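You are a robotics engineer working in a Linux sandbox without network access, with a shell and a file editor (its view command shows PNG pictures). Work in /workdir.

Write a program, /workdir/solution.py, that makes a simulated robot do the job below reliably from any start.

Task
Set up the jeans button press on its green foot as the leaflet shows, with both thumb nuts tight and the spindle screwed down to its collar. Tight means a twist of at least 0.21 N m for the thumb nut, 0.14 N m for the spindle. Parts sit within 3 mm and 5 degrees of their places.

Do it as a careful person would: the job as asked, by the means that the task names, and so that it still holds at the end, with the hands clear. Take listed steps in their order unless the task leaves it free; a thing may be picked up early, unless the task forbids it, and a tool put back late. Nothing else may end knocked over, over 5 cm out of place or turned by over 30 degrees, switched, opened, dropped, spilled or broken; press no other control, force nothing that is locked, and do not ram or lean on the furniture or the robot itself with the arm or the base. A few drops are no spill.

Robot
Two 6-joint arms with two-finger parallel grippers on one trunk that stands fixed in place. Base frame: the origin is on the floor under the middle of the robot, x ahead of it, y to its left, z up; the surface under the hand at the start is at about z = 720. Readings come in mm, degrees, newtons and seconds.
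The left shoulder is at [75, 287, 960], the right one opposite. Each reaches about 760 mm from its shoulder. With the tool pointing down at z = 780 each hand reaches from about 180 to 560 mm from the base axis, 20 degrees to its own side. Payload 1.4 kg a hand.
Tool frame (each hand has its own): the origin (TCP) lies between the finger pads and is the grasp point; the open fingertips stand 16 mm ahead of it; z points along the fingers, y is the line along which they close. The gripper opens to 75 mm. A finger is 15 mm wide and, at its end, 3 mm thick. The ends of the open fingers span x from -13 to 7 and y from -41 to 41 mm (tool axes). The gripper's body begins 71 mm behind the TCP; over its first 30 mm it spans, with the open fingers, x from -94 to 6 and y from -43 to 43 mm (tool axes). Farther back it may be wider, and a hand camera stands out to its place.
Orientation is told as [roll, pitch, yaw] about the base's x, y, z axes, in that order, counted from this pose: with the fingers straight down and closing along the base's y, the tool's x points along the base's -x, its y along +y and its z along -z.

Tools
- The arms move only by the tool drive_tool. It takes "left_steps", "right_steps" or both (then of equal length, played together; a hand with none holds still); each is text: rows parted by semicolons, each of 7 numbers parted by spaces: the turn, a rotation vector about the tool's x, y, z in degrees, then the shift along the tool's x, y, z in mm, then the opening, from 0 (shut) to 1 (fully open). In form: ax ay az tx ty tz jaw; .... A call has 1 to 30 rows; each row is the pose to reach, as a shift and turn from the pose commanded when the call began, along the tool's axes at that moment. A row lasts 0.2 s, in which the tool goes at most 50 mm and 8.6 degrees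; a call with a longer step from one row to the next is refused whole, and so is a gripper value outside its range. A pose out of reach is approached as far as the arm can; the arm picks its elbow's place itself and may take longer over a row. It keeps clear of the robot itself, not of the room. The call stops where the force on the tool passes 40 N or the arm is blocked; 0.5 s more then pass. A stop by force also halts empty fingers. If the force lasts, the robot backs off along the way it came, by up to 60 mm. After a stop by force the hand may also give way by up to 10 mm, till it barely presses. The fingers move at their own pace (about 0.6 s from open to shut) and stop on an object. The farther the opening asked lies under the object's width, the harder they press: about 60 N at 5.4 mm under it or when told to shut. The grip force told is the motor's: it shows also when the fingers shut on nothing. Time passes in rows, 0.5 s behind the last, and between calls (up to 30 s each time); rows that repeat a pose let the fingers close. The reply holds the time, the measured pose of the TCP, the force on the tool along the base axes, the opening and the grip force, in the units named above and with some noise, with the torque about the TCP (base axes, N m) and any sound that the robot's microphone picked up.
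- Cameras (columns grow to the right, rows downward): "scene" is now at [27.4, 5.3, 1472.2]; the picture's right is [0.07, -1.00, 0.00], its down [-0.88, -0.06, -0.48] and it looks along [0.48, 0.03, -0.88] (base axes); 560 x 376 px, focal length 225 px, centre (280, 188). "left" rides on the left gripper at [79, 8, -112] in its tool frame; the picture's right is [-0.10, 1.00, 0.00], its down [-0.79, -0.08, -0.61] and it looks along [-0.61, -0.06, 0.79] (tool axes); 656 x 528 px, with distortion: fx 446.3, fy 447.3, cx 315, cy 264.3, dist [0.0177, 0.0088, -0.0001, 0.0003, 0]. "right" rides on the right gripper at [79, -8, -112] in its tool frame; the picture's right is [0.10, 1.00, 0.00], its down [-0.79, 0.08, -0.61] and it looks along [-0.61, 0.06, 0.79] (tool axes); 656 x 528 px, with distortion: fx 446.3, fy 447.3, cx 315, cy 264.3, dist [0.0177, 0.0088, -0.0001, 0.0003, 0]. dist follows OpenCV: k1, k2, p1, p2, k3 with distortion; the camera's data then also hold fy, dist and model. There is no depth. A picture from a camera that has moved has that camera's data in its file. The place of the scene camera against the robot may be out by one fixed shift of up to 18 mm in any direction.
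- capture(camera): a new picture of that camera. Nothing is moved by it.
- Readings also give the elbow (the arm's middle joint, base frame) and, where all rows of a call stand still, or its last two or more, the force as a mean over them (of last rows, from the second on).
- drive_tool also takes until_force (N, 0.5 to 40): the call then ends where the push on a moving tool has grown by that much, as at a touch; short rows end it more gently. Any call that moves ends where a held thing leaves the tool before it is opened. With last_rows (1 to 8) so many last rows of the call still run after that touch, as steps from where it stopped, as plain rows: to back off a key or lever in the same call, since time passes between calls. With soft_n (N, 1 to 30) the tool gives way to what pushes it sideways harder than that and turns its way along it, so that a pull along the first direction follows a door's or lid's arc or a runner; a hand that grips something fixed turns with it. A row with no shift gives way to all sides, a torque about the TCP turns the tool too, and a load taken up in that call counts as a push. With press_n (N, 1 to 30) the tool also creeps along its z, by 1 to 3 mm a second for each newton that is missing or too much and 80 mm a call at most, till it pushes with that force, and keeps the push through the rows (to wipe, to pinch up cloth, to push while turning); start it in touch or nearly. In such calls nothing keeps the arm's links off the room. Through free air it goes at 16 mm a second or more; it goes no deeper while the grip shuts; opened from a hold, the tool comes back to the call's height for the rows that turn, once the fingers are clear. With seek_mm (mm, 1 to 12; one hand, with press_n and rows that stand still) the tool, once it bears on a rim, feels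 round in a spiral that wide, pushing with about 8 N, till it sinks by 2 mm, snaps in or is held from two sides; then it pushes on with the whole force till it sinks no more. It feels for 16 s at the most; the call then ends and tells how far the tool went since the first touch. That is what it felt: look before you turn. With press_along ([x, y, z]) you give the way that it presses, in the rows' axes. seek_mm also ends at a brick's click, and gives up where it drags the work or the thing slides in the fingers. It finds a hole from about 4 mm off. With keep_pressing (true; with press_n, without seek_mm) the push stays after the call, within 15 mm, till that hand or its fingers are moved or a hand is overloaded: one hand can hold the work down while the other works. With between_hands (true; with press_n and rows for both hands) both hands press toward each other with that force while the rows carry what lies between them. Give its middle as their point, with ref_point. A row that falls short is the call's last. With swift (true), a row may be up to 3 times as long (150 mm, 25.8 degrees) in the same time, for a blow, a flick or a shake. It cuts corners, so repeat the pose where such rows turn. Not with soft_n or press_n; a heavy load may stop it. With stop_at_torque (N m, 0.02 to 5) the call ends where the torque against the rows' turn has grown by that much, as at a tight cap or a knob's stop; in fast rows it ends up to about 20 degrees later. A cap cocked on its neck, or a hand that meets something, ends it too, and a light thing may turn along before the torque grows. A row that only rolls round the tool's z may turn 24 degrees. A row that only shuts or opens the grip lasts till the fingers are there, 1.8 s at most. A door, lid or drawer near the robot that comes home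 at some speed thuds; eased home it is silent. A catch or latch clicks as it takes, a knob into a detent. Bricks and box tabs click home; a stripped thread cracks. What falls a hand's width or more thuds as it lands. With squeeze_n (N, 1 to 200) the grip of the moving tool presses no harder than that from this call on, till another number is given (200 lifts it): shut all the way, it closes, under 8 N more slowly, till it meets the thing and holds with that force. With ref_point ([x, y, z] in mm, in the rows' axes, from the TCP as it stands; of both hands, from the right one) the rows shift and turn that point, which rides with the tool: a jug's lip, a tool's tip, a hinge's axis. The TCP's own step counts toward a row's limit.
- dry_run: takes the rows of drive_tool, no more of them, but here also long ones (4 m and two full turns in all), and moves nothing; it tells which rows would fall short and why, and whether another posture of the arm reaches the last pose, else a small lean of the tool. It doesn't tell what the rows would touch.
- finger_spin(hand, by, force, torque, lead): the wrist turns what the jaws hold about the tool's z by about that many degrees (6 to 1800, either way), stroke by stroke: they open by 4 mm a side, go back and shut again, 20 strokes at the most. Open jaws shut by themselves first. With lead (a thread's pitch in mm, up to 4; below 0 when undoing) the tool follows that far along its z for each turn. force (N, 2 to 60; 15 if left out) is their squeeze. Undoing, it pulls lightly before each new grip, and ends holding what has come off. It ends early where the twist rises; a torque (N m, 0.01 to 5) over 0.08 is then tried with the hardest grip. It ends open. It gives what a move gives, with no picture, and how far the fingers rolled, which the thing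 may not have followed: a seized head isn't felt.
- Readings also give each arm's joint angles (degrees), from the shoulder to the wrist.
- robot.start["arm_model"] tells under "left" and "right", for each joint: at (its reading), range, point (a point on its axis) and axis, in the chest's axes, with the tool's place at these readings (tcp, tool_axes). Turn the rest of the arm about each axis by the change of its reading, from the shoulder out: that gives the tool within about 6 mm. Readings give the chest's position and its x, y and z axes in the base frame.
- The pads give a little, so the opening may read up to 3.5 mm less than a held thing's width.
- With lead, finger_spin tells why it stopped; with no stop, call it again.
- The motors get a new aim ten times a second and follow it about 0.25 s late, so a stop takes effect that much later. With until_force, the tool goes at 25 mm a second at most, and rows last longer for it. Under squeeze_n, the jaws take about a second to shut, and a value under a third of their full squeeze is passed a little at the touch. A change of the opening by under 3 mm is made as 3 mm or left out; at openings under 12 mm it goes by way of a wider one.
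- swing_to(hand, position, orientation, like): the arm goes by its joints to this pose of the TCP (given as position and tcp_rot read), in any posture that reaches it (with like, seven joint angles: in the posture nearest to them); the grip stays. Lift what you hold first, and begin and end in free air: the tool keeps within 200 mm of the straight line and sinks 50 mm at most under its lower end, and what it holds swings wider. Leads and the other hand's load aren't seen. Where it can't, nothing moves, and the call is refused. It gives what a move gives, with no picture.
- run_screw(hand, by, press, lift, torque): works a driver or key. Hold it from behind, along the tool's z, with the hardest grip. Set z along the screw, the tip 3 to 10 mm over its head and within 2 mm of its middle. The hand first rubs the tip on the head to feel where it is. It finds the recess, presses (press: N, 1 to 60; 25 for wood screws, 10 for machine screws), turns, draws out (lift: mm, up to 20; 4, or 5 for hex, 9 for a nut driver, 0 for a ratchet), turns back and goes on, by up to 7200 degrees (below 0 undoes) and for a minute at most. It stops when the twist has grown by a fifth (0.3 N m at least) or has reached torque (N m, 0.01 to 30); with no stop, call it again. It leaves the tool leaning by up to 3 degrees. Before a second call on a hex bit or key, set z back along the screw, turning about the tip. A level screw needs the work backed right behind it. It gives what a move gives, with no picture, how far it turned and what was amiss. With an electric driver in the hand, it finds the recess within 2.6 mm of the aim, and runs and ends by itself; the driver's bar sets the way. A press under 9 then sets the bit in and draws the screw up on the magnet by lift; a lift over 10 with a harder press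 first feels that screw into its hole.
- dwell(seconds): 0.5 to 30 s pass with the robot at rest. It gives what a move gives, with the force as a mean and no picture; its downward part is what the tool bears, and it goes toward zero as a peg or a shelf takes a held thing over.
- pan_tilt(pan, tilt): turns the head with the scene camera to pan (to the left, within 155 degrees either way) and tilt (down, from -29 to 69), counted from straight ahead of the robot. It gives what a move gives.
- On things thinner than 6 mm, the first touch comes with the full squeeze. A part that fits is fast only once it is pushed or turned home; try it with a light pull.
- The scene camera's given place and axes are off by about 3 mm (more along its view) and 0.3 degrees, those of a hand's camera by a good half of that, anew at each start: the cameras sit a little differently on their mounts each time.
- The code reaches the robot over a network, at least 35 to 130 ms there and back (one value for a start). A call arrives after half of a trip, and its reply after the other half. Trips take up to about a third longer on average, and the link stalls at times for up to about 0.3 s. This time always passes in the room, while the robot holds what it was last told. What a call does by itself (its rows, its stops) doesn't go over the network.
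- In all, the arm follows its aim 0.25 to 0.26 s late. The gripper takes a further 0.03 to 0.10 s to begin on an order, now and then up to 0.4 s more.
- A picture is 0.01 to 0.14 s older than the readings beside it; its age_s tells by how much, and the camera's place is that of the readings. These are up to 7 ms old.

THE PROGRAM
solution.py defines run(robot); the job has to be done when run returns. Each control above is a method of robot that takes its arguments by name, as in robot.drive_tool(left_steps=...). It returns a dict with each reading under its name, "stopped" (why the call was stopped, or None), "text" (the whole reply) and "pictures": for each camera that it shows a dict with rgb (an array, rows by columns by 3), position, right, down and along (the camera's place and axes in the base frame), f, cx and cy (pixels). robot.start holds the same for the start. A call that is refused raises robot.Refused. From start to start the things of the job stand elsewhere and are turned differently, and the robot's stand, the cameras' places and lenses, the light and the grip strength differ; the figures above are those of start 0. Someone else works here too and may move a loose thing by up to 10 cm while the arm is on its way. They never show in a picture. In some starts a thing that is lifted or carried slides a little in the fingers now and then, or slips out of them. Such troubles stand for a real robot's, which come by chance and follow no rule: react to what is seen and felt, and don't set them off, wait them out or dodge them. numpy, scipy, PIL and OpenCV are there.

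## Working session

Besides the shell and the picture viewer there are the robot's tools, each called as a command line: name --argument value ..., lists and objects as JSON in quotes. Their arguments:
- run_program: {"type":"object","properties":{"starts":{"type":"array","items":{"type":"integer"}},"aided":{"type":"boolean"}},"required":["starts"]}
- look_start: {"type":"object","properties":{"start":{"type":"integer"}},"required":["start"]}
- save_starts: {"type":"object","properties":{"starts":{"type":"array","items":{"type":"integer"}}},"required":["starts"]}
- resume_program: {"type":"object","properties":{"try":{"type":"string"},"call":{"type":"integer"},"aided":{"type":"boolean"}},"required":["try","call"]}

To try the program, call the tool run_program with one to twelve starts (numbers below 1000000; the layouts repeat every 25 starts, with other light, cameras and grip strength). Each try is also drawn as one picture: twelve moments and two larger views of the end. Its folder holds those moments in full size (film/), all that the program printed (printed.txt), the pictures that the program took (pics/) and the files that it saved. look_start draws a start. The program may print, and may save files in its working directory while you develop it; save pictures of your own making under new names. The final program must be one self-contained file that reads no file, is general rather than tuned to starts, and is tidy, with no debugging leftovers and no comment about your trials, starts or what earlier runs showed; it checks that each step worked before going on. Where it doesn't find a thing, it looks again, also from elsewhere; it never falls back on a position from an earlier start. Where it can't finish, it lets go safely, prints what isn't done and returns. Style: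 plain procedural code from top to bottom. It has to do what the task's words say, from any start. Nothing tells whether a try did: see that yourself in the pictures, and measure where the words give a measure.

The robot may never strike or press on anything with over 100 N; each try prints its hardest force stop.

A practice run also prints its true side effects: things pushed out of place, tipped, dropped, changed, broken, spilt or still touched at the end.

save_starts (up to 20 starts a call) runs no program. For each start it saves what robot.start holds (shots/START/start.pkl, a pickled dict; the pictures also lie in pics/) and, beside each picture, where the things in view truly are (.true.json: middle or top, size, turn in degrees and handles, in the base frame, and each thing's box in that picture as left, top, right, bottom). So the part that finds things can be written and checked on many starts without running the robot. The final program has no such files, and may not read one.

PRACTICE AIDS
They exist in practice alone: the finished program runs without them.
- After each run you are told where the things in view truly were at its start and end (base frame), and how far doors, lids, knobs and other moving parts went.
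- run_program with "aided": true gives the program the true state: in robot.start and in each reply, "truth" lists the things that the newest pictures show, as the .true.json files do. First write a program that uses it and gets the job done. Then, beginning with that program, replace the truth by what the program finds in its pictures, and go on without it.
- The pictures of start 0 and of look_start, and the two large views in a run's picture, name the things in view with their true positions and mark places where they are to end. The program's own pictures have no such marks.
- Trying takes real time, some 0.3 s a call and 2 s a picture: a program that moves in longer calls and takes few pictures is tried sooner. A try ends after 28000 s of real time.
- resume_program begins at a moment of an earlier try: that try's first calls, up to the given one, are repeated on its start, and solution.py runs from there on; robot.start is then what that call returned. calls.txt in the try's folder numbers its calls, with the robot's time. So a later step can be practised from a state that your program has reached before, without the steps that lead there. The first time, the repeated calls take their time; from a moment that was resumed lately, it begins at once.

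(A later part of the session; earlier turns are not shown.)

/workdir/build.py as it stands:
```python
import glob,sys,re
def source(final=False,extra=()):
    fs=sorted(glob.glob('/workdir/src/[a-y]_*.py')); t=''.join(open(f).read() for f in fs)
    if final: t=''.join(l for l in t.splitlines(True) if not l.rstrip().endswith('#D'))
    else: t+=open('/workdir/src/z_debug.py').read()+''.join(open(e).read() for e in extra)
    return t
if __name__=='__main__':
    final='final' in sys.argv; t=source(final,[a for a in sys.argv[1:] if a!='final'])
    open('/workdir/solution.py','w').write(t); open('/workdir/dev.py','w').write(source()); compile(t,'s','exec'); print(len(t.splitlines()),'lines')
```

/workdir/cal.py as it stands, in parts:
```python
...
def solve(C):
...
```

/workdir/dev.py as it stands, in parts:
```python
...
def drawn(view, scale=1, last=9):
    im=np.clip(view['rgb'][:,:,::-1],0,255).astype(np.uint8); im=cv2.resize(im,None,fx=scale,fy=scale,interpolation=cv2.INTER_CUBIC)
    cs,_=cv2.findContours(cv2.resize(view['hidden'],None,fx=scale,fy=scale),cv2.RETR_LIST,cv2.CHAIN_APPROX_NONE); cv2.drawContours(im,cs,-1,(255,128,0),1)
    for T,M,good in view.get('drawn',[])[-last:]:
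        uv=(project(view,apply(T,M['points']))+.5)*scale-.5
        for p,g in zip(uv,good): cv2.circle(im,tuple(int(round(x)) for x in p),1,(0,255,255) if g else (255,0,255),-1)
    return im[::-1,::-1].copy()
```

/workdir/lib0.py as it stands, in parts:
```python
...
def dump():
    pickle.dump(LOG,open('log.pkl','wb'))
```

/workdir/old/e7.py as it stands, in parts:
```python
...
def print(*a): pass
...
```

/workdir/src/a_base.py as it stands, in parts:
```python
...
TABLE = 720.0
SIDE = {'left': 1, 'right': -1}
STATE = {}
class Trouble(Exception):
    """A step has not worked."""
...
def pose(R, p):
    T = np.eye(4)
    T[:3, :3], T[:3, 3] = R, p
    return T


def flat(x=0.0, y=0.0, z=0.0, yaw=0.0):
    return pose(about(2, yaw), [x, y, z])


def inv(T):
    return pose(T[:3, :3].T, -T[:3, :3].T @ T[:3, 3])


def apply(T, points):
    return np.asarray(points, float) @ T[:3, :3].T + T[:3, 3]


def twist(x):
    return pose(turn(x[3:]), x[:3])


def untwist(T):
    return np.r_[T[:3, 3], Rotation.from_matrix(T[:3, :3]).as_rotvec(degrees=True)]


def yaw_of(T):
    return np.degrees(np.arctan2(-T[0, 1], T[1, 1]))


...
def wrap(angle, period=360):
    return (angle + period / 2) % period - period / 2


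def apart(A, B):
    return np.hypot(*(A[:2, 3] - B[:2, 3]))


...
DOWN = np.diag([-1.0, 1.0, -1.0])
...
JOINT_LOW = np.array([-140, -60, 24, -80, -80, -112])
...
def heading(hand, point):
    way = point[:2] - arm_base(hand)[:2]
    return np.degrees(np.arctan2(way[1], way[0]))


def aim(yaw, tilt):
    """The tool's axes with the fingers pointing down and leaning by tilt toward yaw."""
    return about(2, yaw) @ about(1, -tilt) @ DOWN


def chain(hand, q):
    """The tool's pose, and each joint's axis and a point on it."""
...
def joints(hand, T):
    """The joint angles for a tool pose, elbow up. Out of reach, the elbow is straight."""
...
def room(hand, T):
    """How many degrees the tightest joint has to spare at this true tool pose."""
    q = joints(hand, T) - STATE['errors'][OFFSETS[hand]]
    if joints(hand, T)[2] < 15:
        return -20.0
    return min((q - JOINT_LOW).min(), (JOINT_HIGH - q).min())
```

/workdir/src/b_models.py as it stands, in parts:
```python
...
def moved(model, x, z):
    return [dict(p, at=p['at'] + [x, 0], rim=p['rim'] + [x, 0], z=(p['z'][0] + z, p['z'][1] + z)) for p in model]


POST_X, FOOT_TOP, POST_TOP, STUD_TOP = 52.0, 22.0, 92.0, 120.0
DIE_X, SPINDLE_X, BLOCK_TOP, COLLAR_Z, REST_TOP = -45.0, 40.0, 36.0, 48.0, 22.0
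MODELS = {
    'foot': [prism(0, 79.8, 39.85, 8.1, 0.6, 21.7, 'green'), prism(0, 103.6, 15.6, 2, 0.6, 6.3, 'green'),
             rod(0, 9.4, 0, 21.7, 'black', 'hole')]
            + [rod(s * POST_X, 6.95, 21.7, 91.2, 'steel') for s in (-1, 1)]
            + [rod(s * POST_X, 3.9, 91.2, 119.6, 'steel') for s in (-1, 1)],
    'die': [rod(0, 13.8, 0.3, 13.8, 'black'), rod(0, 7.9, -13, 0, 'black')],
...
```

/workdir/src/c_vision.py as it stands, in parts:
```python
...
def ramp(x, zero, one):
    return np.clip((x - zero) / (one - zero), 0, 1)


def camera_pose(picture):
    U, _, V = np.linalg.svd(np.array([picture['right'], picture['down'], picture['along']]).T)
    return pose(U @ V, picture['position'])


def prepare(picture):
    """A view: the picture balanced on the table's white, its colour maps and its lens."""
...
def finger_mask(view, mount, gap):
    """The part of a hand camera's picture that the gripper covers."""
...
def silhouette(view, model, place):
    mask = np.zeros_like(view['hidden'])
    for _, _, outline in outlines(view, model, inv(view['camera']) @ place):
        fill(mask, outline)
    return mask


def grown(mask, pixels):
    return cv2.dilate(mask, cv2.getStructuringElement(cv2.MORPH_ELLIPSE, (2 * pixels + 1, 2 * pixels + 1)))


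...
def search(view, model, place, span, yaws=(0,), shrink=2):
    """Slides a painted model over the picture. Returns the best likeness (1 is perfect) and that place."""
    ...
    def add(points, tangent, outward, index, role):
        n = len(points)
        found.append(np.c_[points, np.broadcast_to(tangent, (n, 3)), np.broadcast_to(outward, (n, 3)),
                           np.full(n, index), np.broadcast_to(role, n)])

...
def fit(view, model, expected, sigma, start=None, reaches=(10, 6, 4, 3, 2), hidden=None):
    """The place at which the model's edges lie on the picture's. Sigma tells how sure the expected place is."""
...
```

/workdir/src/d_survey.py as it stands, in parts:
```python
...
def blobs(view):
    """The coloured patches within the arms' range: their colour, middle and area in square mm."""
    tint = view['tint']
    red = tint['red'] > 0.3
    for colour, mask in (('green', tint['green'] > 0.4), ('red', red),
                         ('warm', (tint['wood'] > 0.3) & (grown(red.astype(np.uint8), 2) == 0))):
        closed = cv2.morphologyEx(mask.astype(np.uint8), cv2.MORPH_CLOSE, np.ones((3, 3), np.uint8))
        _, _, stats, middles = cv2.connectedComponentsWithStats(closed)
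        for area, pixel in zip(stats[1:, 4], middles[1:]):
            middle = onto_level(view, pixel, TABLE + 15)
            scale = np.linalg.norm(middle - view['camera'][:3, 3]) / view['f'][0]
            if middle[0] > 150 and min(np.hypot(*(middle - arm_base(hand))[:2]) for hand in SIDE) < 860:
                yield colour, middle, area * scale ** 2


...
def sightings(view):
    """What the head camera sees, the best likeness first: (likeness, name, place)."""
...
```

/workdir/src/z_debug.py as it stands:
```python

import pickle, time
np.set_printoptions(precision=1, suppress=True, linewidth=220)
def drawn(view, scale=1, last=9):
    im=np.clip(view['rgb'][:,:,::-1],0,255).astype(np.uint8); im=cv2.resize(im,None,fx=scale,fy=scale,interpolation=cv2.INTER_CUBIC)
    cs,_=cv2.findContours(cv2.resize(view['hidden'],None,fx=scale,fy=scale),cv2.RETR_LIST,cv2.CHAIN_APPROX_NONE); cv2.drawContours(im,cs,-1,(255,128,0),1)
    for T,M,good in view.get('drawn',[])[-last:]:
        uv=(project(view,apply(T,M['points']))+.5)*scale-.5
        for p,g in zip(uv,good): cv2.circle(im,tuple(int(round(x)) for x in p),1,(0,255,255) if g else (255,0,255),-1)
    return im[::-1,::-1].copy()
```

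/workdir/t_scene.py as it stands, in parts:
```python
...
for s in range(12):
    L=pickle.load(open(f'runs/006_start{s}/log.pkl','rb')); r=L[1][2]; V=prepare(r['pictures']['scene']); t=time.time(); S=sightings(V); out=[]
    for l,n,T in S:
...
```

```bash
cd /workdir && cat > src/e_calib.py <<'E'

# ---------------------------------------------------------------- where the hands truly are

# The unknown errors: for each arm six joint offsets and the camera's seat, then the foot's x, y, yaw and z.
OFFSETS = {'left': slice(0, 6), 'right': slice(12, 18)}
SEATS = {'left': slice(6, 12), 'right': slice(18, 24)}
ERROR_SIZES = np.r_[np.tile([0.8, 0.8, 1.2, 2.2, 1.3, 2.7, 1.7, 1.7, 2.2, 0.22, 0.22, 0.22], 2), 14, 14, 3, 2]
GIVE = np.array([0, 0.04, 0, 0.55, 0.2, 0.1])   # degrees for each N m, not shown in the readings


def sag(hand, q):
    """How far the joints give under the arm's weight and its load."""
    T, axes, points = chain(hand, q)
    centres = np.array([(points[1] + points[2]) / 2, (points[2] + points[3]) / 2, points[3], points[4],
                        points[4] + 70 * T[:3, 2], apply(T, [79, 0, -112]), T[:3, 3]])
    masses = np.array([1.3, 1.0, 0.45, 0.4, 0.65, 0.08, STATE['load'][hand]])
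    levers = np.cross(axes[:, None], centres[None] - points[:, None])[..., 2]
    return -9.81e-3 * GIVE * ((levers * (np.arange(6)[:, None] <= [1, 2, 3, 4, 5, 5, 5])) @ masses)


def read_pose(hand):
    reply = STATE['reply']
    R = Rotation.from_euler('xyz', reply[hand + '_tcp_rot'], degrees=True).as_matrix()
    return pose(R @ DOWN, reply[hand + '_position'])


def true_joints(hand, read):
    q = joints(hand, read)
    return q + STATE['errors'][OFFSETS[hand]] + sag(hand, q)


def read_joints(hand, T):
    q = joints(hand, T) - STATE['errors'][OFFSETS[hand]]
    return q - sag(hand, q)


def tool(hand):
    return chain(hand, true_joints(hand, read_pose(hand)))[0]


def mount(hand):
    return STATE['mount'][hand] @ twist(STATE['errors'][SEATS[hand]])


def foot_place():
    x, y, yaw, z = STATE['errors'][24:]
    return STATE['foot'] @ flat(x, y, z, yaw)


def swings(axes, points, T):
    """How T moves, in its own frame, for each degree about each of the axes."""
    return np.r_[T[:3, :3].T @ np.radians(np.cross(axes, T[:3, 3] - points)).T, T[:3, :3].T @ axes.T]


def solve_errors():
    """Finds the errors with which all pictures of the foot agree best."""
    for step in range(4):
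        normal = np.diag(1 / ERROR_SIZES ** 2)
        pull = -normal @ STATE['errors']
        foot = foot_place()
        for hand, q, seen, info in STATE['foot views']:
            T, axes, points = chain(hand, q + STATE['errors'][OFFSETS[hand]])
            camera = T @ mount(hand)
            by_joints = swings(axes, points, foot)
            J = np.zeros((6, 28))
            J[:, OFFSETS[hand]] = by_joints
            J[:, SEATS[hand]] = np.c_[np.r_[foot[:3, :3].T @ camera[:3, :3], np.zeros((3, 3))],
                                      swings(camera[:3, :3].T, camera[:3, 3], foot)]
            J[[0, 1, 5, 2], [24, 25, 26, 27]] = -1
            miss = untwist(inv(foot) @ camera @ seen)
            noise = 0.08 ** 2 * by_joints @ by_joints.T + np.diag([0.2, 0.2, 0.2, 0.05, 0.05, 0.05]) ** 2
            weight = np.linalg.inv(np.linalg.inv(info + 1e-4 * np.eye(6)) + noise)
            if step > 1:
                weight /= 1 + miss @ weight @ miss / 30
            normal += J.T @ weight @ J
            pull -= J.T @ weight @ miss
        STATE['errors'] = STATE['errors'] + np.linalg.solve(normal, pull)


def look(hand):
    """A view from the hand's camera, placed where the camera truly is."""
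    view = prepare(STATE['robot'].capture(camera=hand)['pictures'][hand])
    view['joints'] = true_joints(hand, view['camera'] @ inv(STATE['mount'][hand]))
    view['tool'] = chain(hand, view['joints'])[0]
    view['camera'] = view['tool'] @ mount(hand)
    view['hidden'] = grown(finger_mask(view, mount(hand), gap_of(hand)), 6)
    keep(hand, view)  #D
    return view

E
cat > src/f_motion.py <<'E'

# ---------------------------------------------------------------- moving

FULL_GAP = 75.0
FRICTION = np.array([0.2, 0.8, 0.55, 0.5, 0.55, 0.42])   # degrees by which a moving joint trails its command
CLEAR_Z = TABLE + 165   # with the TCP this high, an empty hand passes over everything


def gap_of(hand):
    return STATE['reply'][hand + '_finger_gap']


def between(A, B, share):
    step = untwist(inv(A) @ B)
    return A @ twist(step * share)


def line(A, B, step=30.0):
    """Poses on the straight way from A to B."""
    way = untwist(inv(A) @ B)
    count = int(max(1, np.ceil(np.linalg.norm(way[:3]) / step), np.ceil(np.linalg.norm(way[3:]) / 6.5)))
    return [between(A, B, (i + 1) / count) for i in range(count)]


def drive(hand, commands, gap=None, **options):
    """Sends poses as the motors read them. Returns why the robot stopped early, or None."""
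    STATE['gap'][hand] = STATE['gap'][hand] if gap is None else float(np.clip(gap, 0, FULL_GAP))
    poses = []
    for command in commands:
        last = poses[-1] if poses else STATE['command'][hand]
        way = untwist(inv(last) @ command)
        poses += line(last, command) if np.linalg.norm(way[:3]) > 48 or np.linalg.norm(way[3:]) > 8.3 else [command]
    while poses:
        start, rows = STATE['command'][hand], []
        while poses and len(rows) < 30 and not (rows and np.linalg.norm(rows[-1][3:]) > 165):
            rows.append(untwist(inv(start) @ poses.pop(0)))
        text = '; '.join(' '.join('%.4f' % v for v in (*row[3:], *row[:3], STATE['gap'][hand] / FULL_GAP)) for row in rows)
        reply = STATE['reply'] = STATE['robot'].drive_tool(**{hand + '_steps': text}, **options)
        STATE['command'][hand] = start @ twist(rows[-1])
        trace(hand, options)  #D
        if reply['stopped'] or 'press_n' in options:
            STATE['command'][hand] = read_pose(hand)
            STATE['adrift'].add(hand)
        if reply['stopped']:
            return reply['stopped']
    return None


def follow(hand, path, gap=None, push=0.0, **options):
    """Leads the tool through true poses. The commands run ahead by each joint's friction, and down by push."""
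    start = joints(hand, read_pose(hand))
    bias = STATE['bias'][hand]
    lead = joints(hand, STATE['command'][hand]) - start
    last, way, commands = start.copy(), np.zeros(6), []
    for T in path:
        q = read_joints(hand, T)
        moves = np.abs(q - last) > 0.04
        way[moves], last[moves] = np.sign(q - last)[moves], q[moves]
        slack = moves & ((lead - bias) * way < 0.6 * FRICTION)
        lead[slack] = (bias + 0.85 * FRICTION * way)[slack]
        if push or STATE['pushing'][hand] or np.abs(q - start).max() > 6:
            lead = bias + FRICTION * way
        commands.append(flat(z=-push) @ chain(hand, last + lead)[0])
    stopped = drive(hand, commands, gap, **options)
    STATE['pushing'][hand] = push
    return stopped


def learn_bias(hand, before):
    """After a move through free air: how far each joint that moved hangs beside its command."""
    q = joints(hand, read_pose(hand))
    moved_by = q - before
    hang = joints(hand, STATE['command'][hand]) - q - FRICTION * np.sign(moved_by)
    STATE['bias'][hand] += np.where(np.abs(moved_by) > 0.5, 0.6 * (hang - STATE['bias'][hand]), 0)


def glide(hand, path, gap=None):
    """A move through free air."""
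    before = joints(hand, read_pose(hand))
    if len(path) > 1:
        before = read_joints(hand, path[max(0, len(path) - 3)])
    stopped = follow(hand, path, gap)
    if stopped:
        raise Trouble('the %s hand was stopped: %s' % (hand, stopped))
    learn_bias(hand, before)


def move(hand, goal, gap=None, step=30.0):
    glide(hand, line(tool(hand), goal, step), gap)


def settle(hand, goal, tolerance, point=(0, 0, 0), tries=7):
    """Nudges the tool until a point that rides with it is within tolerance of its goal, sideways."""
    for attempt in range(tries + 1):
        miss = apply(tool(hand), point) - apply(goal, point)
        askew = np.linalg.norm(untwist(inv(goal) @ tool(hand))[3:])
        if attempt == tries or np.hypot(*miss[:2]) < tolerance and abs(miss[2]) < 2.5 * tolerance and askew < 0.9 * tolerance + 0.1:
            break
        move(hand, goal)
    say('    settled', attempt, miss, round(askew, 2))  #D


def resync(hand):
    """After a stop or a press the commanded pose is unknown, so it is set anew. Only in free air."""
    if hand in STATE['adrift']:
        T = read_pose(hand)
        angles = Rotation.from_matrix(T[:3, :3] @ DOWN).as_euler('xyz', degrees=True)
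        try:
            STATE['reply'] = STATE['robot'].swing_to(hand=hand, position=T[:3, 3].tolist(), orientation=angles.tolist())
        except STATE['robot'].Refused:
            return
        STATE['command'][hand] = T
        STATE['adrift'].discard(hand)
        STATE['bias'][hand] *= 0


def raised(hand, T, z):
    """The pose at height z or above, drawn toward the shoulder as far as the reach demands."""
    T = flat(z=max(0, z - T[2, 3])) @ T
    inward = apply(flat(yaw=heading(hand, T[:3, 3])), [-8, 0, 0])
    for _ in range(12):
        if joints(hand, T)[2] > JOINT_LOW[2] + 6:
            break
        T = flat(*inward) @ T
    return T


def travel(hand, goal, gap=None, z=CLEAR_Z):
    """Goes up to height z, over by the joints and down to the goal."""
    here = tool(hand)
    up, over = raised(hand, here, z), raised(hand, goal, z)
    path = line(here, up) if up[2, 3] > here[2, 3] + 3 else []
    if hand in STATE['adrift']:
        if path:
            glide(hand, path)
        resync(hand)
        up, path = tool(hand), []
    a, b = joints(hand, up), joints(hand, over)
    count = int(np.ceil(max(np.abs(b - a).max() / 5, np.linalg.norm(up[:3, 3] - over[:3, 3]) / 35, 1)))
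    for share in np.arange(1, count + 1) / count:
        path.append(raised(hand, chain(hand, a + (b - a) * share)[0], z - 5))
    if over[2, 3] > goal[2, 3] + 1:
        path += line(over, goal)
    glide(hand, path, gap)


def park(hand):
    """Takes the hand out of the head camera's view and the other hand's way."""
    rest = pose(aim(25 * SIDE[hand], 0), [250, 440 * SIDE[hand], 1010])
    if np.linalg.norm(tool(hand)[:3, 3] - rest[:3, 3]) > 40:
        travel(hand, rest, z=CLEAR_Z + 45)


def set_fingers(hand, gap, squeeze=None):
    options = {} if squeeze is None else dict(squeeze_n=squeeze)
    drive(hand, [STATE['command'][hand]] * 2, gap, **options)

E
cat > src/g_plan.py <<'E'

# ---------------------------------------------------------------- choosing a grip

# width: between the fingers. tip: height of the fingertips over the part's own origin. period: the turn after
# which the same grip fits again (0: any). below: how far the part hangs under its origin. spare: opening to spare.
PARTS = {
    'die': dict(width=28, tip=3, period=0, below=13, spare=16, squeeze=30, mass=0.08),
    'sleeve': dict(width=26, tip=21, period=0, below=0, spare=18, squeeze=15, mass=0.02),
    'plate': dict(width=32, tip=0, period=180, below=12, spare=18, squeeze=200, mass=0.45),
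    'bridge': dict(width=32, tip=3, period=180, below=0, spare=18, squeeze=200, mass=0.2),
    'nut': dict(width=28, tip=3, period=0, below=0, spare=18, squeeze=30, mass=0.07),
    'spindle': dict(width=43, tip=22, period=60, below=44, spare=22, squeeze=200, mass=0.08),
}
PAD_MIDDLE = np.array([0.0, 0.0, 8.0])


def gripper_points(gap):
    """Points on the surface of the fingers, the body, the wrist and the camera, in the tool's frame."""
    if gap not in STATE['clouds']:
        points = []
        for z in np.linspace(16, -58, 22):
            back = np.interp(-z, [-16, -13.5, 5, 26, 42, 55], [-4, -7, -22, -40, -60, -94])
            front = np.interp(-z, [-16, -12], [4, 7])
            thick = np.interp(-z, [-16, -2, 15, 22, 36, 58], [3, 4.7, 8, 11, 18, 28])
            for x in np.linspace(back, front, int((front - back) / 5) + 2):
                across = np.linspace(0, thick, int(thick / 5) + 2 if x in (back, front) else 2)
                points += [(x, side * (gap / 2 + y), z) for side in (-1, 1) for y in across]
        points += [(x, y, -58) for x in np.arange(-94, 8, 6) for y in np.arange(-gap / 2, gap / 2, 6)]
        points += [(x, y, z) for z in (-71, -85, -101) for x in np.linspace(-94, 6, 15) for y in np.linspace(-43, 43, 13)
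                   if x in (-94, 6) or abs(y) == 43]
        points += [(-44 + 36 * np.cos(a), 36 * np.sin(a), z) for z in range(-110, -210, -12) for a in np.arange(0, 6.2, 0.3)]
        points += [(x, y, -108) for x in range(0, 66, 7) for y in (-16, -8, 0, 8, 16)]
        points += [(x, y, z) for x in range(64, 104, 7) for y in range(-24, 25, 8) for z in (-102, -118, -134)]
        STATE['clouds'][gap] = np.array(points, float)
    return STATE['clouds'][gap]


def clearance(T, gap, things):
    """The least distance between the gripper at T and the things, or the table beyond the fingertips."""
    local = gripper_points(round(gap))
    points = apply(T, local)
    least = points[local[:, 2] < -40, 2].min() - TABLE - 4
    for model, place in things:
        top = place[2, 3] + max(p['z'][1] for p in model)
        near = points[(points[:, 2] < top + 12) & (np.hypot(*(points[:, :2] - place[:2, 3]).T) < 130)]
        if len(near):
            near = apply(inv(place), near)
            for p in model:
                if p['kind'] != 'hole':
                    beside = np.hypot(*np.maximum(np.abs(near[:, :2] - p['at']) - p['core'], 0).T) - p['radius']
                    least = min(least, np.maximum(beside, near[:, 2] - p['z'][1]).min())
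    return least


def grip_pose(name, place, yaw, tilt):
    """The tool's pose that holds the upright part at place."""
    R = aim(yaw, tilt)
    depth = -min((R @ [4, 0, 16])[2], (R @ [7, 0, 12])[2])
    return pose(R, [*(place[:3, 3] - R @ PAD_MIDDLE)[:2], place[2, 3] + PARTS[name]['tip'] + depth])


def grip_yaws(name, place):
    period = PARTS[name]['period']
    return yaw_of(place) + np.arange(0, 360, period) if period else np.arange(0, 360, 12)


def ease(hand, T, rise, gap, things):
    """Rates a tool pose, with the way up from it: 0 where it can't be used, 1 where all is roomy."""
    spare = min(room(hand, T), room(hand, flat(z=rise) @ T))
    if spare <= 0:
        return 0.0
    return float(ramp(spare, -8, 24) * ramp(clearance(T, gap, things), 0.5, 9))


def best_yaw(hand, name, place, tilt, rise, gap, things):
    """The easiest way to hold a part at place with this tilt: (ease, yaw)."""
    rated = []
    for yaw in grip_yaws(name, place):
        off = abs(wrap(yaw - heading(hand, place[:3, 3])))
        rated.append((ease(hand, grip_pose(name, place, yaw, tilt), rise, gap, things) * (1 - off / 600), yaw))
    return max(rated)


def stroke_range(hand, name, place, tilt, rise, things):
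    """The widest range of yaws through which the hand can turn a part at place: (from, to), clockwise."""
    gap = PARTS[name]['width'] + 14
    best, start = (0, 0), None
    for yaw in heading(hand, place[:3, 3]) + np.arange(110, -111, -10):
        if ease(hand, grip_pose(name, place, yaw, tilt), rise, gap, things) < 0.12:
            start = None
        else:
            start = yaw if start is None else start
            best = max(best, (start, yaw), key=lambda r: r[0] - r[1])
    return best


def plan_grip(name, place, seat, rise, hands=tuple(SIDE)):
    """The best way to take a part from place to seat: its hand, tilt and yaws; None if there is none."""
    part = PARTS[name]
    press, others = press_things(), loose_things(but=place)
    best = dict(ease=0.0)
    for hand in hands:
        for tilt in range(5, 56, 5):
            taking, yaw = best_yaw(hand, name, place, tilt, part['below'] + 30, part['width'] + part['spare'], press + others)
            if taking <= best['ease']:
                continue
            if name in ('nut', 'spindle'):
                seat_yaw, last = stroke_range(hand, name, seat, tilt, rise, press + others)
                putting = ramp(seat_yaw - last, 20, 200)
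            else:
                putting, seat_yaw = best_yaw(hand, name, seat, tilt, rise, part['width'] + 7, press + others)
            total = taking * putting * (1 - abs(tilt - 15) / 120)
            if total > best['ease']:
                best = dict(ease=total, hand=hand, tilt=tilt, yaw=yaw, seat_yaw=seat_yaw)
    return best if best['ease'] else None


def viewpoint(hand, point, yaw, tilt, z):
    """A tool pose at height z from which the camera sees point just beyond the fingertips."""
    R = aim(yaw, tilt)
    seat = STATE['mount'][hand]
    ray, eye = R @ seat[:3, :3] @ [0, -0.22, 1], R @ seat[:3, 3]
    return pose(R, point - eye + ray * (z + eye[2] - point[2]) / ray[2])


def best_viewpoint(hand, point, yaw, tilt, z):
    """The viewpoint within reach that is nearest to this yaw and tilt."""
    ahead = heading(hand, point)
    options = [(abs(wrap(y - yaw)) + 2 * abs(t - tilt), y, t) for y in [yaw, *(ahead + np.arange(-90, 91, 15))]
               for t in range(0, 45, 5)]
    for _, y, t in sorted(options):
        T = viewpoint(hand, point, y, t, z)
        if room(hand, T) > 8 and np.hypot(*apply(T, [79, 0, -112])[:2]) > 190:
            return T
    return None

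E
cat > src/h_task.py <<'E'

# ---------------------------------------------------------------- what stands where

KIT = {'bridge': 1, 'sleeve': 2, 'nut': 2, 'full block': 1, 'plate on rest': 1}


def press_things():
    """The foot and the parts that are on it, as (model, place)."""
    foot = foot_place()
    return [(MODELS['foot'], foot)] + [(MODELS[name], foot @ seat) for name, seat in STATE['fitted']]


def loose_things(but=None):
    return [(MODELS[name], place) for _, name, place in STATE['loose'] if but is None or apart(place, but) > 15
            or name.endswith('block')]


def head_view():
    view = prepare(STATE['robot'].capture(camera='scene')['pictures']['scene'])
    view['camera'] = STATE['head shift'] @ view['camera']
    keep('scene', view)  #D
    return view


def survey():
    """Parks both hands and notes the loose things that the head camera sees."""
    for hand in SIDE:
        park(hand)
    seen = [s for s in sightings(head_view()) if np.abs(apply(inv(foot_place()), s[2][:3, 3])[:2] / [100, 60]).max() > 1]
    STATE['loose'] = [s for name, count in KIT.items() for s in [s for s in seen if s[1] == name][:count]]
    say('survey', [(n, round(l, 2), T[:2, 3].round()) for l, n, T in STATE['loose']])  #D


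def see_foot(hand, first):
    """Measures the foot with the hand's camera and adds that to the calibration."""
    view = look(hand)
    _, place = search(view, MODELS['foot'], foot_place(), 120 if first else 40, (-6, 0, 6) if first else (0,), 4)
    found = fit(view, MODELS['foot'], place, [30, 30, 30, 8, 8, 8], reaches=(20, 14, 10, 6, 4, 3, 2))
    say('  foot', hand, round(found['share'], 2), found['good'], untwist(inv(foot_place()) @ found['place']))  #D
    if found['share'] < 0.5 or found['good'] < 80:
        return False
    STATE['foot views'].append((hand, view['joints'] - STATE['errors'][OFFSETS[hand]],
                                inv(view['camera']) @ found['place'], found['info']))
    solve_errors()
    return True


def calibrate(hand):
    """Looks at the foot from several sides."""
    good = 0
    for swing, tilt, rise in ((0, 15, 30), (-35, 35, 0), (-75, 10, 0), (-20, 0, 20), (35, 35, 0), (75, 10, 0), (0, 25, 60),
                              (-50, 20, 60), (50, 20, 60)):
        middle = apply(foot_place(), [0, 0, 25])
        T = best_viewpoint(hand, middle, heading(hand, middle) + swing, tilt, CLEAR_Z + rise)
        if T is not None and good < 6:
            travel(hand, T, FULL_GAP)
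            drive(hand, [STATE['command'][hand]])
            good += see_foot(hand, good == 0)
    park(hand)
    return good >= 3


def find_foot():
    for hand in SIDE:
        park(hand)
    STATE['reply'] = STATE['robot'].pan_tilt(pan=0, tilt=58)
    seen = [s for s in sightings(head_view()) if s[1] == 'foot']
    STATE['foot'] = seen[0][2]
    for hand in SIDE:
        calibrate(hand)
    STATE['head shift'] = flat(*(foot_place()[:2, 3] - STATE['foot'][:2, 3]))
    say('errors', STATE['errors'], 'foot', foot_place()[:3, 3])  #D


# ---------------------------------------------------------------- taking a part

def holder(name):
    """What the part is seen as while it waits: that model's name, and the part's place in it."""
    return {'die': ('full block', flat(DIE_X, 0, BLOCK_TOP)), 'spindle': ('block with spindle', flat(SPINDLE_X, 0, COLLAR_Z)),
            'plate': ('plate on rest', flat(z=REST_TOP))}.get(name, (name, flat()))


def hiding(view, place, things):
    """The mask of the view, widened by the things that stand between the camera and place."""
    hidden = view['hidden'].copy()
    eye = view['camera']
    for model, where in things:
        if apart(where, eye) < apart(place, eye) and apply(inv(eye), where[:3, 3])[2] > 90:
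            hidden |= grown(silhouette(view, model, where), 3)
    return hidden


def locate(view, name, expected, span):
    """The place of a thing that stands on the table near where it is expected, or None."""
    model, is_round = MODELS[name], name in ('sleeve', 'nut')
    likeness, start = search(view, model, expected, span, (0,) if is_round else (-8, -4, 0, 4, 8), 2 if is_round else 4)
    hidden = hiding(view, start, press_things() + loose_things(but=expected))
    found = fit(view, model, start, [8, 8, 2.5, 0.3, 0.3, 0.01 if is_round else 5], reaches=(12, 8, 6, 4, 3, 2), hidden=hidden)
    say('  locate', name, round(likeness, 2), round(found['share'], 2), found['good'], found['place'][:3, 3], untwist(inv(expected) @ found['place']))  #D
    return found['place'] if likeness > 0.5 and found['share'] > 0.4 and found['good'] > 25 else None


def in_hand(view, name, held, sigma):
    """Measures how the part lies in the tool's frame."""
    found = fit(view, MODELS[name], view['tool'] @ held, sigma, reaches=(8, 6, 4, 3, 2))
    now = inv(view['tool']) @ found['place']
    say('  in hand', name, round(found['share'], 2), found['good'], untwist(inv(held) @ now), 'y', now[1, 3].round(1))  #D
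    return now


def take(name, seat, rise):
    """Picks the part up. Returns the plan, with the part's pose in the tool's frame."""
    part = PARTS[name]
    seen_as, inside = holder(name)
    survey()
    places = [T for _, n, T in STATE['loose'] if n == seen_as or 'block' in n and 'block' in seen_as]
    plans = [(plan_grip(name, T @ inside, seat, rise), T) for T in places]
    plan, place = max(((p, T) for p, T in plans if p), key=lambda pair: pair[0]['ease'])
    say('plan', name, plan)  #D
    hand, gap = plan['hand'], part['width'] + part['spare']
    travel(hand, best_viewpoint(hand, apply(place, [0, 0, 15]), plan['yaw'], 0, CLEAR_Z), FULL_GAP)
    place = locate(look(hand), seen_as, place, 60)
    plan = plan_grip(name, place @ inside, seat, rise, [hand])
    grip = grip_pose(name, place @ inside, plan['yaw'], plan['tilt'])
    travel(hand, raised(hand, grip, grip[2, 3] + 42))
    view = look(hand)
    place = locate(view, seen_as, place, 24) @ inside
    if part['period']:
        plan['yaw'] = yaw_of(place) + part['period'] * round((plan['yaw'] - yaw_of(place)) / part['period'])
    grip = grip_pose(name, place, plan['yaw'], plan['tilt'])
    move(hand, flat(z=22) @ grip, gap)
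    move(hand, flat(z=4) @ grip, step=10)
    settle(hand, grip, 0.8)
    set_fingers(hand, 0, part['squeeze'])
    held = inv(tool(hand)) @ place
    say('  gripped', gap_of(hand), STATE['reply'][hand + '_gripper_force'], untwist(inv(grip) @ tool(hand)))  #D
    STATE['load'][hand] = part['mass']
    move(hand, flat(z=part['below'] + 22) @ tool(hand), step=8)
    plan['held'] = in_hand(look(hand), name, held, [2, 2, 1.5, 1, 1, 1 if part['period'] else 0.01])
    return plan


# ---------------------------------------------------------------- putting a part on the press

def see_press(view, name, held):
    """The foot's place as it shows in this view."""
    hidden = view['hidden'] | grown(silhouette(view, MODELS[name], view['tool'] @ held), 4)
    model = list(MODELS['foot'])
    for fitted, seat in STATE['fitted']:
        model += [dict(p, kind='cover') for p in moved(MODELS[fitted], seat[0, 3], seat[2, 3]) if p['kind'] != 'hole']
    found = fit(view, model, foot_place(), [1.5, 1.5, 1.5, 0.15, 0.15, 0.2], reaches=(6, 4, 3, 2), hidden=hidden)
    say('  press', round(found['share'], 2), found['good'], untwist(inv(foot_place()) @ found['place']))  #D
    return found['place']


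def holding_at(name, held, seat, yaw):
    """The tool's pose, facing about yaw, with which the held part is at seat."""
    period = PARTS[name]['period'] if name != 'spindle' else 0
    turn_by = yaw - yaw_of(seat @ inv(held))
    return seat @ flat(yaw=period * round(turn_by / period) if period else turn_by) @ inv(held)


def lower(hand, goal, force=9):
    """Goes straight down to goal or until something is in the way. Returns the height that is left."""
    follow(hand, line(flat(z=tool(hand)[2, 3] - goal[2, 3]) @ goal, goal, 4), until_force=force)
    left = tool(hand)[2, 3] - goal[2, 3]
    say('  lowered, left', round(left, 1), (tool(hand)[:3, 3] - goal[:3, 3])[:2], STATE['reply'][hand + '_wrist_force'], (STATE['reply']['stopped'] or '')[:60])  #D
    return left


def seek(hand, width):
    down = (read_pose(hand)[:3, :3].T @ [0, 0, -1]).tolist()
    before = tool(hand)  #D
    drive(hand, [STATE['command'][hand]] * 3, press_n=8, seek_mm=width, press_along=down)
    say('  seek', tool(hand)[:3, 3] - before[:3, 3], STATE['reply']['text'].split('time_s')[0])  #D


def bring(name, plan, seat, rise):
    """Carries the part to rise above its seat. Returns the tool's pose that would seat it."""
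    hand, part = plan['hand'], PARTS[name]
    goal = holding_at(name, plan['held'], foot_place() @ seat, plan['seat_yaw'])
    travel(hand, flat(z=rise + 6) @ goal, z=CLEAR_Z + part['below'] + part['tip'])
    for _ in range(2):
        view = look(hand)
        plan['held'] = in_hand(view, name, plan['held'], [1, 1, 1, 0.7, 0.7, 0.7 if part['period'] else 0.01])
        goal = holding_at(name, plan['held'], see_press(view, name, plan['held']) @ seat, plan['seat_yaw'])
        settle(hand, flat(z=rise) @ goal, 0.5, apply(plan['held'], [0, 0, -part['below']]))
    return goal


def put_on(name, seat, rises):
    plan = take(name, foot_place() @ seat, rises[0])
    hand, part = plan['hand'], PARTS[name]
    goal = bring(name, plan, seat, rises[0])
    for rise in rises[1:] + (0,):
        stage = flat(z=rise) @ goal
        for _ in range(2):
            if lower(hand, stage) < 2.5 or not STATE['reply']['stopped']:
                break
            seek(hand, 3)
        if rise:
            settle(hand, stage, 0.5, plan['held'][:3, 3])
    lower(hand, flat(z=-3) @ goal)
    STATE['load'][hand] = 0.0
    set_fingers(hand, part['width'] + 7)
    move(hand, flat(z=25) @ tool(hand), step=10)
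    STATE['fitted'].append((name, seat))
    look(hand)  #D


def start_state(robot):
    STATE.clear()
    STATE.update({'robot': robot, 'reply': robot.start, 'errors': np.zeros(28), 'foot views': [], 'head shift': flat(),
                  'adrift': set(), 'clouds': {}, 'fitted': [], 'loose': []})
    STATE['command'] = {hand: read_pose(hand) for hand in SIDE}
    STATE['mount'] = {hand: inv(read_pose(hand)) @ camera_pose(robot.start['pictures'][hand]) for hand in SIDE}
    STATE['gap'] = {hand: FULL_GAP for hand in SIDE}
    STATE['load'] = {hand: 0.0 for hand in SIDE}
    STATE['pushing'] = {hand: 0.0 for hand in SIDE}
    STATE['bias'] = {hand: np.zeros(6) for hand in SIDE}
    STATE['adrift'] = set(SIDE)


def run(robot):
    start_state(robot)
    find_foot()
    put_on('die', flat(z=FOOT_TOP), (17,))
    for x in (-POST_X, POST_X):
        put_on('sleeve', flat(x, 0, FOOT_TOP), (104, 74))
    put_on('plate', flat(z=FOOT_TOP + 36), (68, 38))
    put_on('bridge', flat(z=POST_TOP), (32,))
    survey()

E
cat >> src/z_debug.py <<'E'
import copy, traceback
KEPT=[]
def say(*a):
    print('[%d %.0f]'%(CALLS[0],STATE['reply']['time_s']),*[round(float(x),2) if isinstance(x,(float,np.floating)) else ({k:round(float(v),2) if isinstance(v,(float,np.floating)) else v for k,v in x.items()} if isinstance(x,dict) else x) for x in a])
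CALLS=[0]; TRACE=[]; TRUTH=[None]; RAW=[None]
def trace(hand,options):
    r=STATE['reply']; TRACE.append(dict(call=CALLS[0],hand=hand,cmd=STATE['command'][hand].copy(),read=read_pose(hand),tool=tool(hand),options=options,F=r[hand+'_wrist_force'],T=r[hand+'_torque'],gap=gap_of(hand),grip=r[hand+'_gripper_force'],stopped=r['stopped'],t=r['time_s'],text=r['text'].split('time_s')[0]))
    if 'sound' in r['text'] or 'heard' in r['text']: say('   SOUND',[l for l in r['text'].splitlines() if 'sound' in l or 'heard' in l])
def keep(hand,view):
    KEPT.append((CALLS[0],hand,view,RAW[0],TRUTH[0],gap_of(hand) if hand in SIDE else 0))
class Spy:
    def __init__(s,r): s.r=r; s.start=r.start; s.Refused=r.Refused
    def __getattr__(s,n):
        def f(**k):
            out=getattr(s.r,n)(**k); CALLS[0]+=1
            if n=='capture': RAW[0]=out['pictures'][k['camera']]; TRUTH[0]=out.get('truth')
            return out
        return f
def snapshot():
    return copy.deepcopy({k:v for k,v in STATE.items() if k not in('robot','reply','clouds')})
def debug_run(f):
    def g(robot):
        try: f(Spy(robot))
        except Exception: print(traceback.format_exc()[-1200:])
        pickle.dump(dict(trace=TRACE,state=snapshot(),views=[dict(call=c,hand=h,raw={k:x for k,x in raw.items() if k!='rgb'},truth=t,gap=gp,camera=v['camera'],tool=v.get('tool'),joints=v.get('joints'),drawn=[(T,dict(points=M['points'].astype(np.float32)),g) for T,M,g in v.get('drawn',[])],hidden=np.packbits(v['hidden'])) for c,h,v,raw,t,gp in KEPT]),open('log.pkl','wb'))
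    return g
run=debug_run(run)
E
python3 build.py && head -5 runs/010_start0/calls.txt && sed -i 's/for hand in SIDE) < 860/for hand in SIDE) < 820/' src/d_survey.py && python3 build.py
```

```text
1164 lines
1 2.3 s drive_tool
2 3.3 s swing_to
3 4.1 s drive_tool
4 5.0 s swing_to
5 5.8 s drive_tool
1164 lines
```

run_program --starts '[0]' --aided true

```text
start 0: the program ran to its end; ended at 177 s after 128 calls; force stops 0; side effects: none; picture: runs/011_start0/film.png
truly, at the start (base frame, mm): cup die middle [437.0, -98.0, 756.0], turned -97.0 degrees; punch plate middle [431.0, 342.0, 743.0], turned -79.0 degrees; bridge middle [257.0, 10.0, 733.0], turned 108.0 degrees; spring sleeve middle [541.0, 149.0, 738.0], turned 28.0 degrees; spring sleeve middle [396.0, 216.0, 738.0], turned -64.0 degrees; thumb nut middle [375.0, -266.0, 728.0], turned -21.0 degrees; thumb nut middle [299.0, -253.0, 728.0], turned 111.0 degrees; spindle middle [426.0, -183.0, 765.0], turned -97.0 degrees; die block middle [431.0, -143.0, 738.0], turned -97.0 degrees; scrap tray middle [417.0, -425.0, 737.0], turned -90.0 degrees; plate rest middle [431.0, 342.0, 731.0], turned -79.0 degrees
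truly, at the end (base frame, mm): cup die middle [417.0, 50.0, 742.0], turned -135.0 degrees; punch plate middle [431.0, 342.0, 743.0], turned -79.0 degrees; bridge middle [257.0, 10.0, 733.0], turned 108.0 degrees; spring sleeve middle [541.0, 149.0, 738.0], turned 28.0 degrees; spring sleeve middle [418.0, -2.0, 760.0], turned -88.0 degrees; thumb nut middle [375.0, -266.0, 728.0], turned -21.0 degrees; thumb nut middle [299.0, -253.0, 728.0], turned 111.0 degrees; spindle middle [426.0, -181.0, 765.0], turned -97.0 degrees; clamp nut middle [407.0, -650.0, 869.0], turned -90.0 degrees; grader lid middle [407.0, -650.0, 844.0], turned -90.0 degrees; red sieve middle [407.0, -650.0, 822.0], turned -90.0 degrees; cracked sieve middle [407.0, -650.0, 801.0], turned -90.0 degrees; blue sieve middle [407.0, -650.0, 780.0], turned -90.0 degrees; green sieve middle [407.0, -650.0, 759.0], turned -90.0 degrees; grader base middle [407.0, -650.0, 795.0], turned -90.0 degrees; scrap tray middle [417.0, -425.0, 737.0], turned -90.0 degrees
 array([532., 155.])), ('sleeve', 0.87, array([385., 222.])), ('nut', 0.9, array([ 289., -249.])), ('nut', 0.9, array([ 365., -264.])), ('full block', 0.88, array([ 420., -138.])), ('plate on rest', 0.91, array([417., 346.]))]
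[85 120] plan sleeve {'ease': 0.74, 'hand': 'right', 'tilt': 45, 'yaw': np.int64(60), 'seat_yaw': np.int64(36)}
[87 126]   locate sleeve 0.89 0.88 134 [383.6 222.1 719.4] [-1.   0.5 -0.6  0.1 -0.1 -0. ]
[89 130]   locate sleeve 0.94 0.8 121 [381.1 221.4 720.7] [-2.5 -0.7  1.4  0.2  0.   0. ]
[95 135]     settled 4 [-0.  -0.7 -1.2] 0.3
[96 138]   gripped 25.3 13.5 [-1.6 -0.3  0.   0.1 -0.1 -0.1]
[98 139]   in hand sleeve 0.63 71 [-0.5 -0.9  1.2 -0.6  0.2 -0. ] y 0.4
[100 143]   in hand sleeve 0.64 72 [-0.1 -0.1  0.1  0.1 -0.1  0. ] y 0.4
[100 143]   press 0.34 97 [-0.1  0.3 -0.2  0.1  0.  -0. ]
[106 148]     settled 6 [-0.2  0.  -0.7] 0.3
[107 148]   in hand sleeve 0.62 69 [ 0.   0.1  0.   0.2 -0.1  0. ] y 0.4
[107 148]   press 0.82 231 [-0.9 -1.2 -1.1  0.1  0.  -0.1]
[109 150]     settled 2 [-0.4 -0.3 -0.3] 0.45
[110 152]   lowered, left -3.4 [-1.1 -1. ] [-0.2, -0.7, 2.5] 
[117 158]     settled 7 [-0.6 -0.8 -0.4] 0.27
[118 163]   lowered, left 0.6 [-2.1 -0.7] [-2.9, -1.3, 6.6] 
[119 164]   lowered, left 4.1 [-2.  -0.8] [-1.3, -0.2, -0.3] stopped in row 1 (right hand): the force on the tool changed
[126 173] survey [('bridge', 0.81, array([242.,  15.])), ('sleeve', 0.9, array([532., 155.])), ('sleeve', 0.66, array([ 456., -676.])), ('nut', 0.91, array([ 289., -248.])), ('nut', 0.89, array([ 365., -264.])), ('full block', 0.88, array([ 420., -138.])), ('plate on rest', 0.91, array([417., 346.]))]
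[126 173] plan sleeve {'ease': 0.74, 'hand': 'right', 'tilt': 45, 'yaw': np.int64(312), 'seat_yaw': np.int64(48)}
[128 177]   locate sleeve 0.33 0.04 6 [ 451.8 -617.3  720.1] [-4.3 58.7  0.1 -0.   0.  -0. ]
Traceback (most recent call last):
  File "solution.py", line 1160, in g
    try: f(Spy(robot))
         ~^^^^^^^^^^^^
  File "solution.py", line 1123, in run
    put_on('sleeve', flat(x, 0, FOOT_TOP), (104, 74))
    ~~~~~~^^^^^^^^^^^^^^^^^^^^^^^^^^^^^^^^^^^^^^^^^^^
  File "solution.py", line 1086, in put_on
    plan = take(name, foot_place() @ seat, rises[0])
  File "solution.py", line 1017, in take
    plan = plan_grip(name, place @ inside, seat, rise, [hand])
                           ~~~~~~^~~~~~~~
ValueError: matmul: Input operand 0 does not have enough dimensions (has 0, gufunc core with signature (n?,k),(k,m?)->(n?,m?) requires 1)
```

```bash
cd /workdir && cut -c1-230 runs/011_start0/printed.txt | head -42; ls runs/011_start0/pics | grep png | tr '\n' ' '; cat > show.py <<'E'
from dev import *
import sys,glob,os
def load(run):
    d=glob.glob('/workdir/runs/'+run+'*')[0] if not os.path.isdir('/workdir/runs/'+run) else '/workdir/runs/'+run
    return d,pickle.load(open(d+'/log.pkl','rb'))
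def get(d,v):
    f=glob.glob(d+'/pics/%03d_%s.png'%(v['call'],v['hand']))[0]
    V=prepare(dict(v['raw'],rgb=cv2.imread(f)[:,:,::-1])); V['camera']=v['camera']; V['tool']=v['tool']; V['drawn']=v['drawn']
    V['hidden']=np.unpackbits(v['hidden'])[:V['hidden'].size].reshape(V['hidden'].shape); return V
if __name__=='__main__':
    d,L=load(sys.argv[1]); ims=[]
    for c in sys.argv[2:]:
        v=min(L['views'],key=lambda v:abs(v['call']-int(c))); im=drawn(get(d,v))
        im=im[110:528,70:590].copy() if v['hand']!='scene' else cv2.resize(im[::-1,::-1],(520,418))
        cv2.putText(im,str(v['call']),(5,20),0,0.7,(0,0,255),2); ims.append(im)
    n=3 if len(ims)>4 or len(ims)==3 else 2
    while len(ims)%n: ims.append(ims[0]*0)
    cv2.imwrite('/workdir/v/a.png',np.vstack([np.hstack(ims[i:i+n]) for i in range(0,len(ims),n)]))
E
python3 show.py 011 49 51 61 63 100 107
```

```text
[9 15]   foot left 0.86 477 [-10.1   7.6   5.6  -2.1   1.3  -4.6]
[12 19]   foot left 0.79 505 [ 5.9 -4.1  2.3 -1.6 -0.4  0.5]
[15 23]   foot left 0.77 482 [-2.6  2.1 -0.3  0.2 -0.1 -0.2]
[18 27]   foot left 0.72 469 [-0.   0.8  0.9  0.2 -0.1 -0.1]
[21 32]   foot left 0.87 580 [-0.5 -0.3  1.   0.   0.2  0.2]
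[24 36]   foot left 0.84 539 [ 1.1  0.5 -0.7  0.4  0.3  0.3]
[28 46]   foot right 0.84 559 [  7.6 -19.    4.1  -1.3  -0.5  -0.8]
[31 49]   foot right 0.9 595 [-1.8 -0.7  1.6 -0.1  0.1 -0.3]
[34 53]   foot right 0.9 538 [ 1.5 -1.5  0.5 -0.  -0.2 -0.2]
[37 57]   foot right 0.84 544 [-0.3 -0.8  1.1  0.2  0.  -0. ]
[40 62]   foot right 0.75 463 [-0.5  0.2 -1.5  0.3  0.2 -0.1]
[43 66]   foot right 0.72 445 [ 0.6 -0.9 -0.5 -0.1  0.3  0.2]
[45 74] errors [ 1.  -0.8  0.9  2.7  0.9  4.2 -0.4 -1.2  0.8 -0.3  0.1  0.   0.3 -0.3  0.1  1.7  1.1  1.2  1.  -2.5  0.1 -0.2 -0.1 -0.1 14.  16.9  0.8  0.1] foot [405.7  54.4 720.1]
[46 74] survey [('bridge', 0.81, array([243.,  14.])), ('sleeve', 0.9, array([532., 155.])), ('sleeve', 0.87, array([389., 222.])), ('nut', 0.9, array([ 289., -249.])), ('nut', 0.89, array([ 365., -264.])), ('full block', 0.92, ar
[46 74] plan die {'ease': 0.09, 'hand': 'left', 'tilt': 25, 'yaw': np.int64(312), 'seat_yaw': np.int64(276)}
[48 80]   locate full block 0.82 0.68 65 [ 425.  -139.   719.7] [-1.1  6.  -0.3 -0.  -0.   2.7]
[50 82]   locate full block 0.84 0.74 58 [ 423.8 -138.2  720.4] [-0.7 -1.2  0.7  0.  -0.1  0.1]
[58 90]     settled 6 [-0.6  0.3 -0.6] 0.25
[59 92]   gripped 26.9 28.0 [ 0.7 -0.5  0.2 -0.1 -0.3 -0.3]
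[61 94]   in hand die 0.88 72 [ 0.5  0.6 -0.4  0.8 -0.8  0. ] y 0.5
[63 98]   in hand die 0.42 34 [-0.   0.1  0.1  0.1 -0.  -0. ] y 0.6
[63 98]   press 0.83 204 [-0.  -0.7 -0.9  0.2  0.1  0.1]
[70 104]     settled 7 [-3.3  3.2 -2.7] 0.67
[71 104]   in hand die 0.35 29 [ 0.  -0.1 -0.   0.1 -0.   0. ] y 0.5
[71 104]   press 0.83 191 [-0.2 -0.7 -0.7  0.2  0.1  0.1]
[78 110]     settled 7 [ 1.6  0.4 -1.2] 0.44
[79 112]   lowered, left 2.0 [ 0.  -0.5] [-0.6, 0.6, 0.8] 
[80 113]   lowered, left 1.8 [0.6 0.6] [-1.9, -0.4, 1.3] 
[85 120] survey [('bridge', 0.81, array([244.,  13.])), ('sleeve', 0.9, array([532., 155.])), ('sleeve', 0.87, array([385., 222.])), ('nut', 0.9, array([ 289., -249.])), ('nut', 0.9, array([ 365., -264.])), ('full block', 0.88, ar
[85 120] plan sleeve {'ease': 0.74, 'hand': 'right', 'tilt': 45, 'yaw': np.int64(60), 'seat_yaw': np.int64(36)}
[87 126]   locate sleeve 0.89 0.88 134 [383.6 222.1 719.4] [-1.   0.5 -0.6  0.1 -0.1 -0. ]
[89 130]   locate sleeve 0.94 0.8 121 [381.1 221.4 720.7] [-2.5 -0.7  1.4  0.2  0.   0. ]
[95 135]     settled 4 [-0.  -0.7 -1.2] 0.3
[96 138]   gripped 25.3 13.5 [-1.6 -0.3  0.   0.1 -0.1 -0.1]
[98 139]   in hand sleeve 0.63 71 [-0.5 -0.9  1.2 -0.6  0.2 -0. ] y 0.4
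[100 143]   in hand sleeve 0.64 72 [-0.1 -0.1  0.1  0.1 -0.1  0. ] y 0.4
[100 143]   press 0.34 97 [-0.1  0.3 -0.2  0.1  0.  -0. ]
[106 148]     settled 6 [-0.2  0.  -0.7] 0.3
[107 148]   in hand sleeve 0.62 69 [ 0.   0.1  0.   0.2 -0.1  0. ] y 0.4
[107 148]   press 0.82 231 [-0.9 -1.2 -1.1  0.1  0.  -0.1]
[109 150]     settled 2 [-0.4 -0.3 -0.3] 0.45
[110 152]   lowered, left -3.4 [-1.1 -1. ] [-0.2, -0.7, 2.5] 
000_left.png 000_right.png 000_scene.png 007_scene.png 011_left.png 014_left.png 018_left.png 022_left.png 025_left.png 029_left.png 034_right.png 038_right.png 042_right.png 045_right.png 049_right.png 052_right.png 056_scene.png 059_left.png 061_left.png 074_left.png 077_left.png 086_left.png 100_left.png 102_scene.png 105_right.png 107_right.png 117_right.png 120_right.png 127_right.png 144_right.png 149_scene.png 151_right.png Traceback (most recent call last):
  File "/workdir/show.py", line 13, in <module>
    v=min(L['views'],key=lambda v:abs(v['call']-int(c))); im=drawn(get(d,v))
                                                                   ~~~^^^^^
  File "/workdir/show.py", line 7, in get
    f=glob.glob(d+'/pics/%03d_%s.png'%(v['call'],v['hand']))[0]
      ~~~~~~~~~~~~~~~~~~~~~~~~~~~~~~~~~~~~~~~~~~~~~~~~~~~~~~^^^
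IndexError: list index out of range
```

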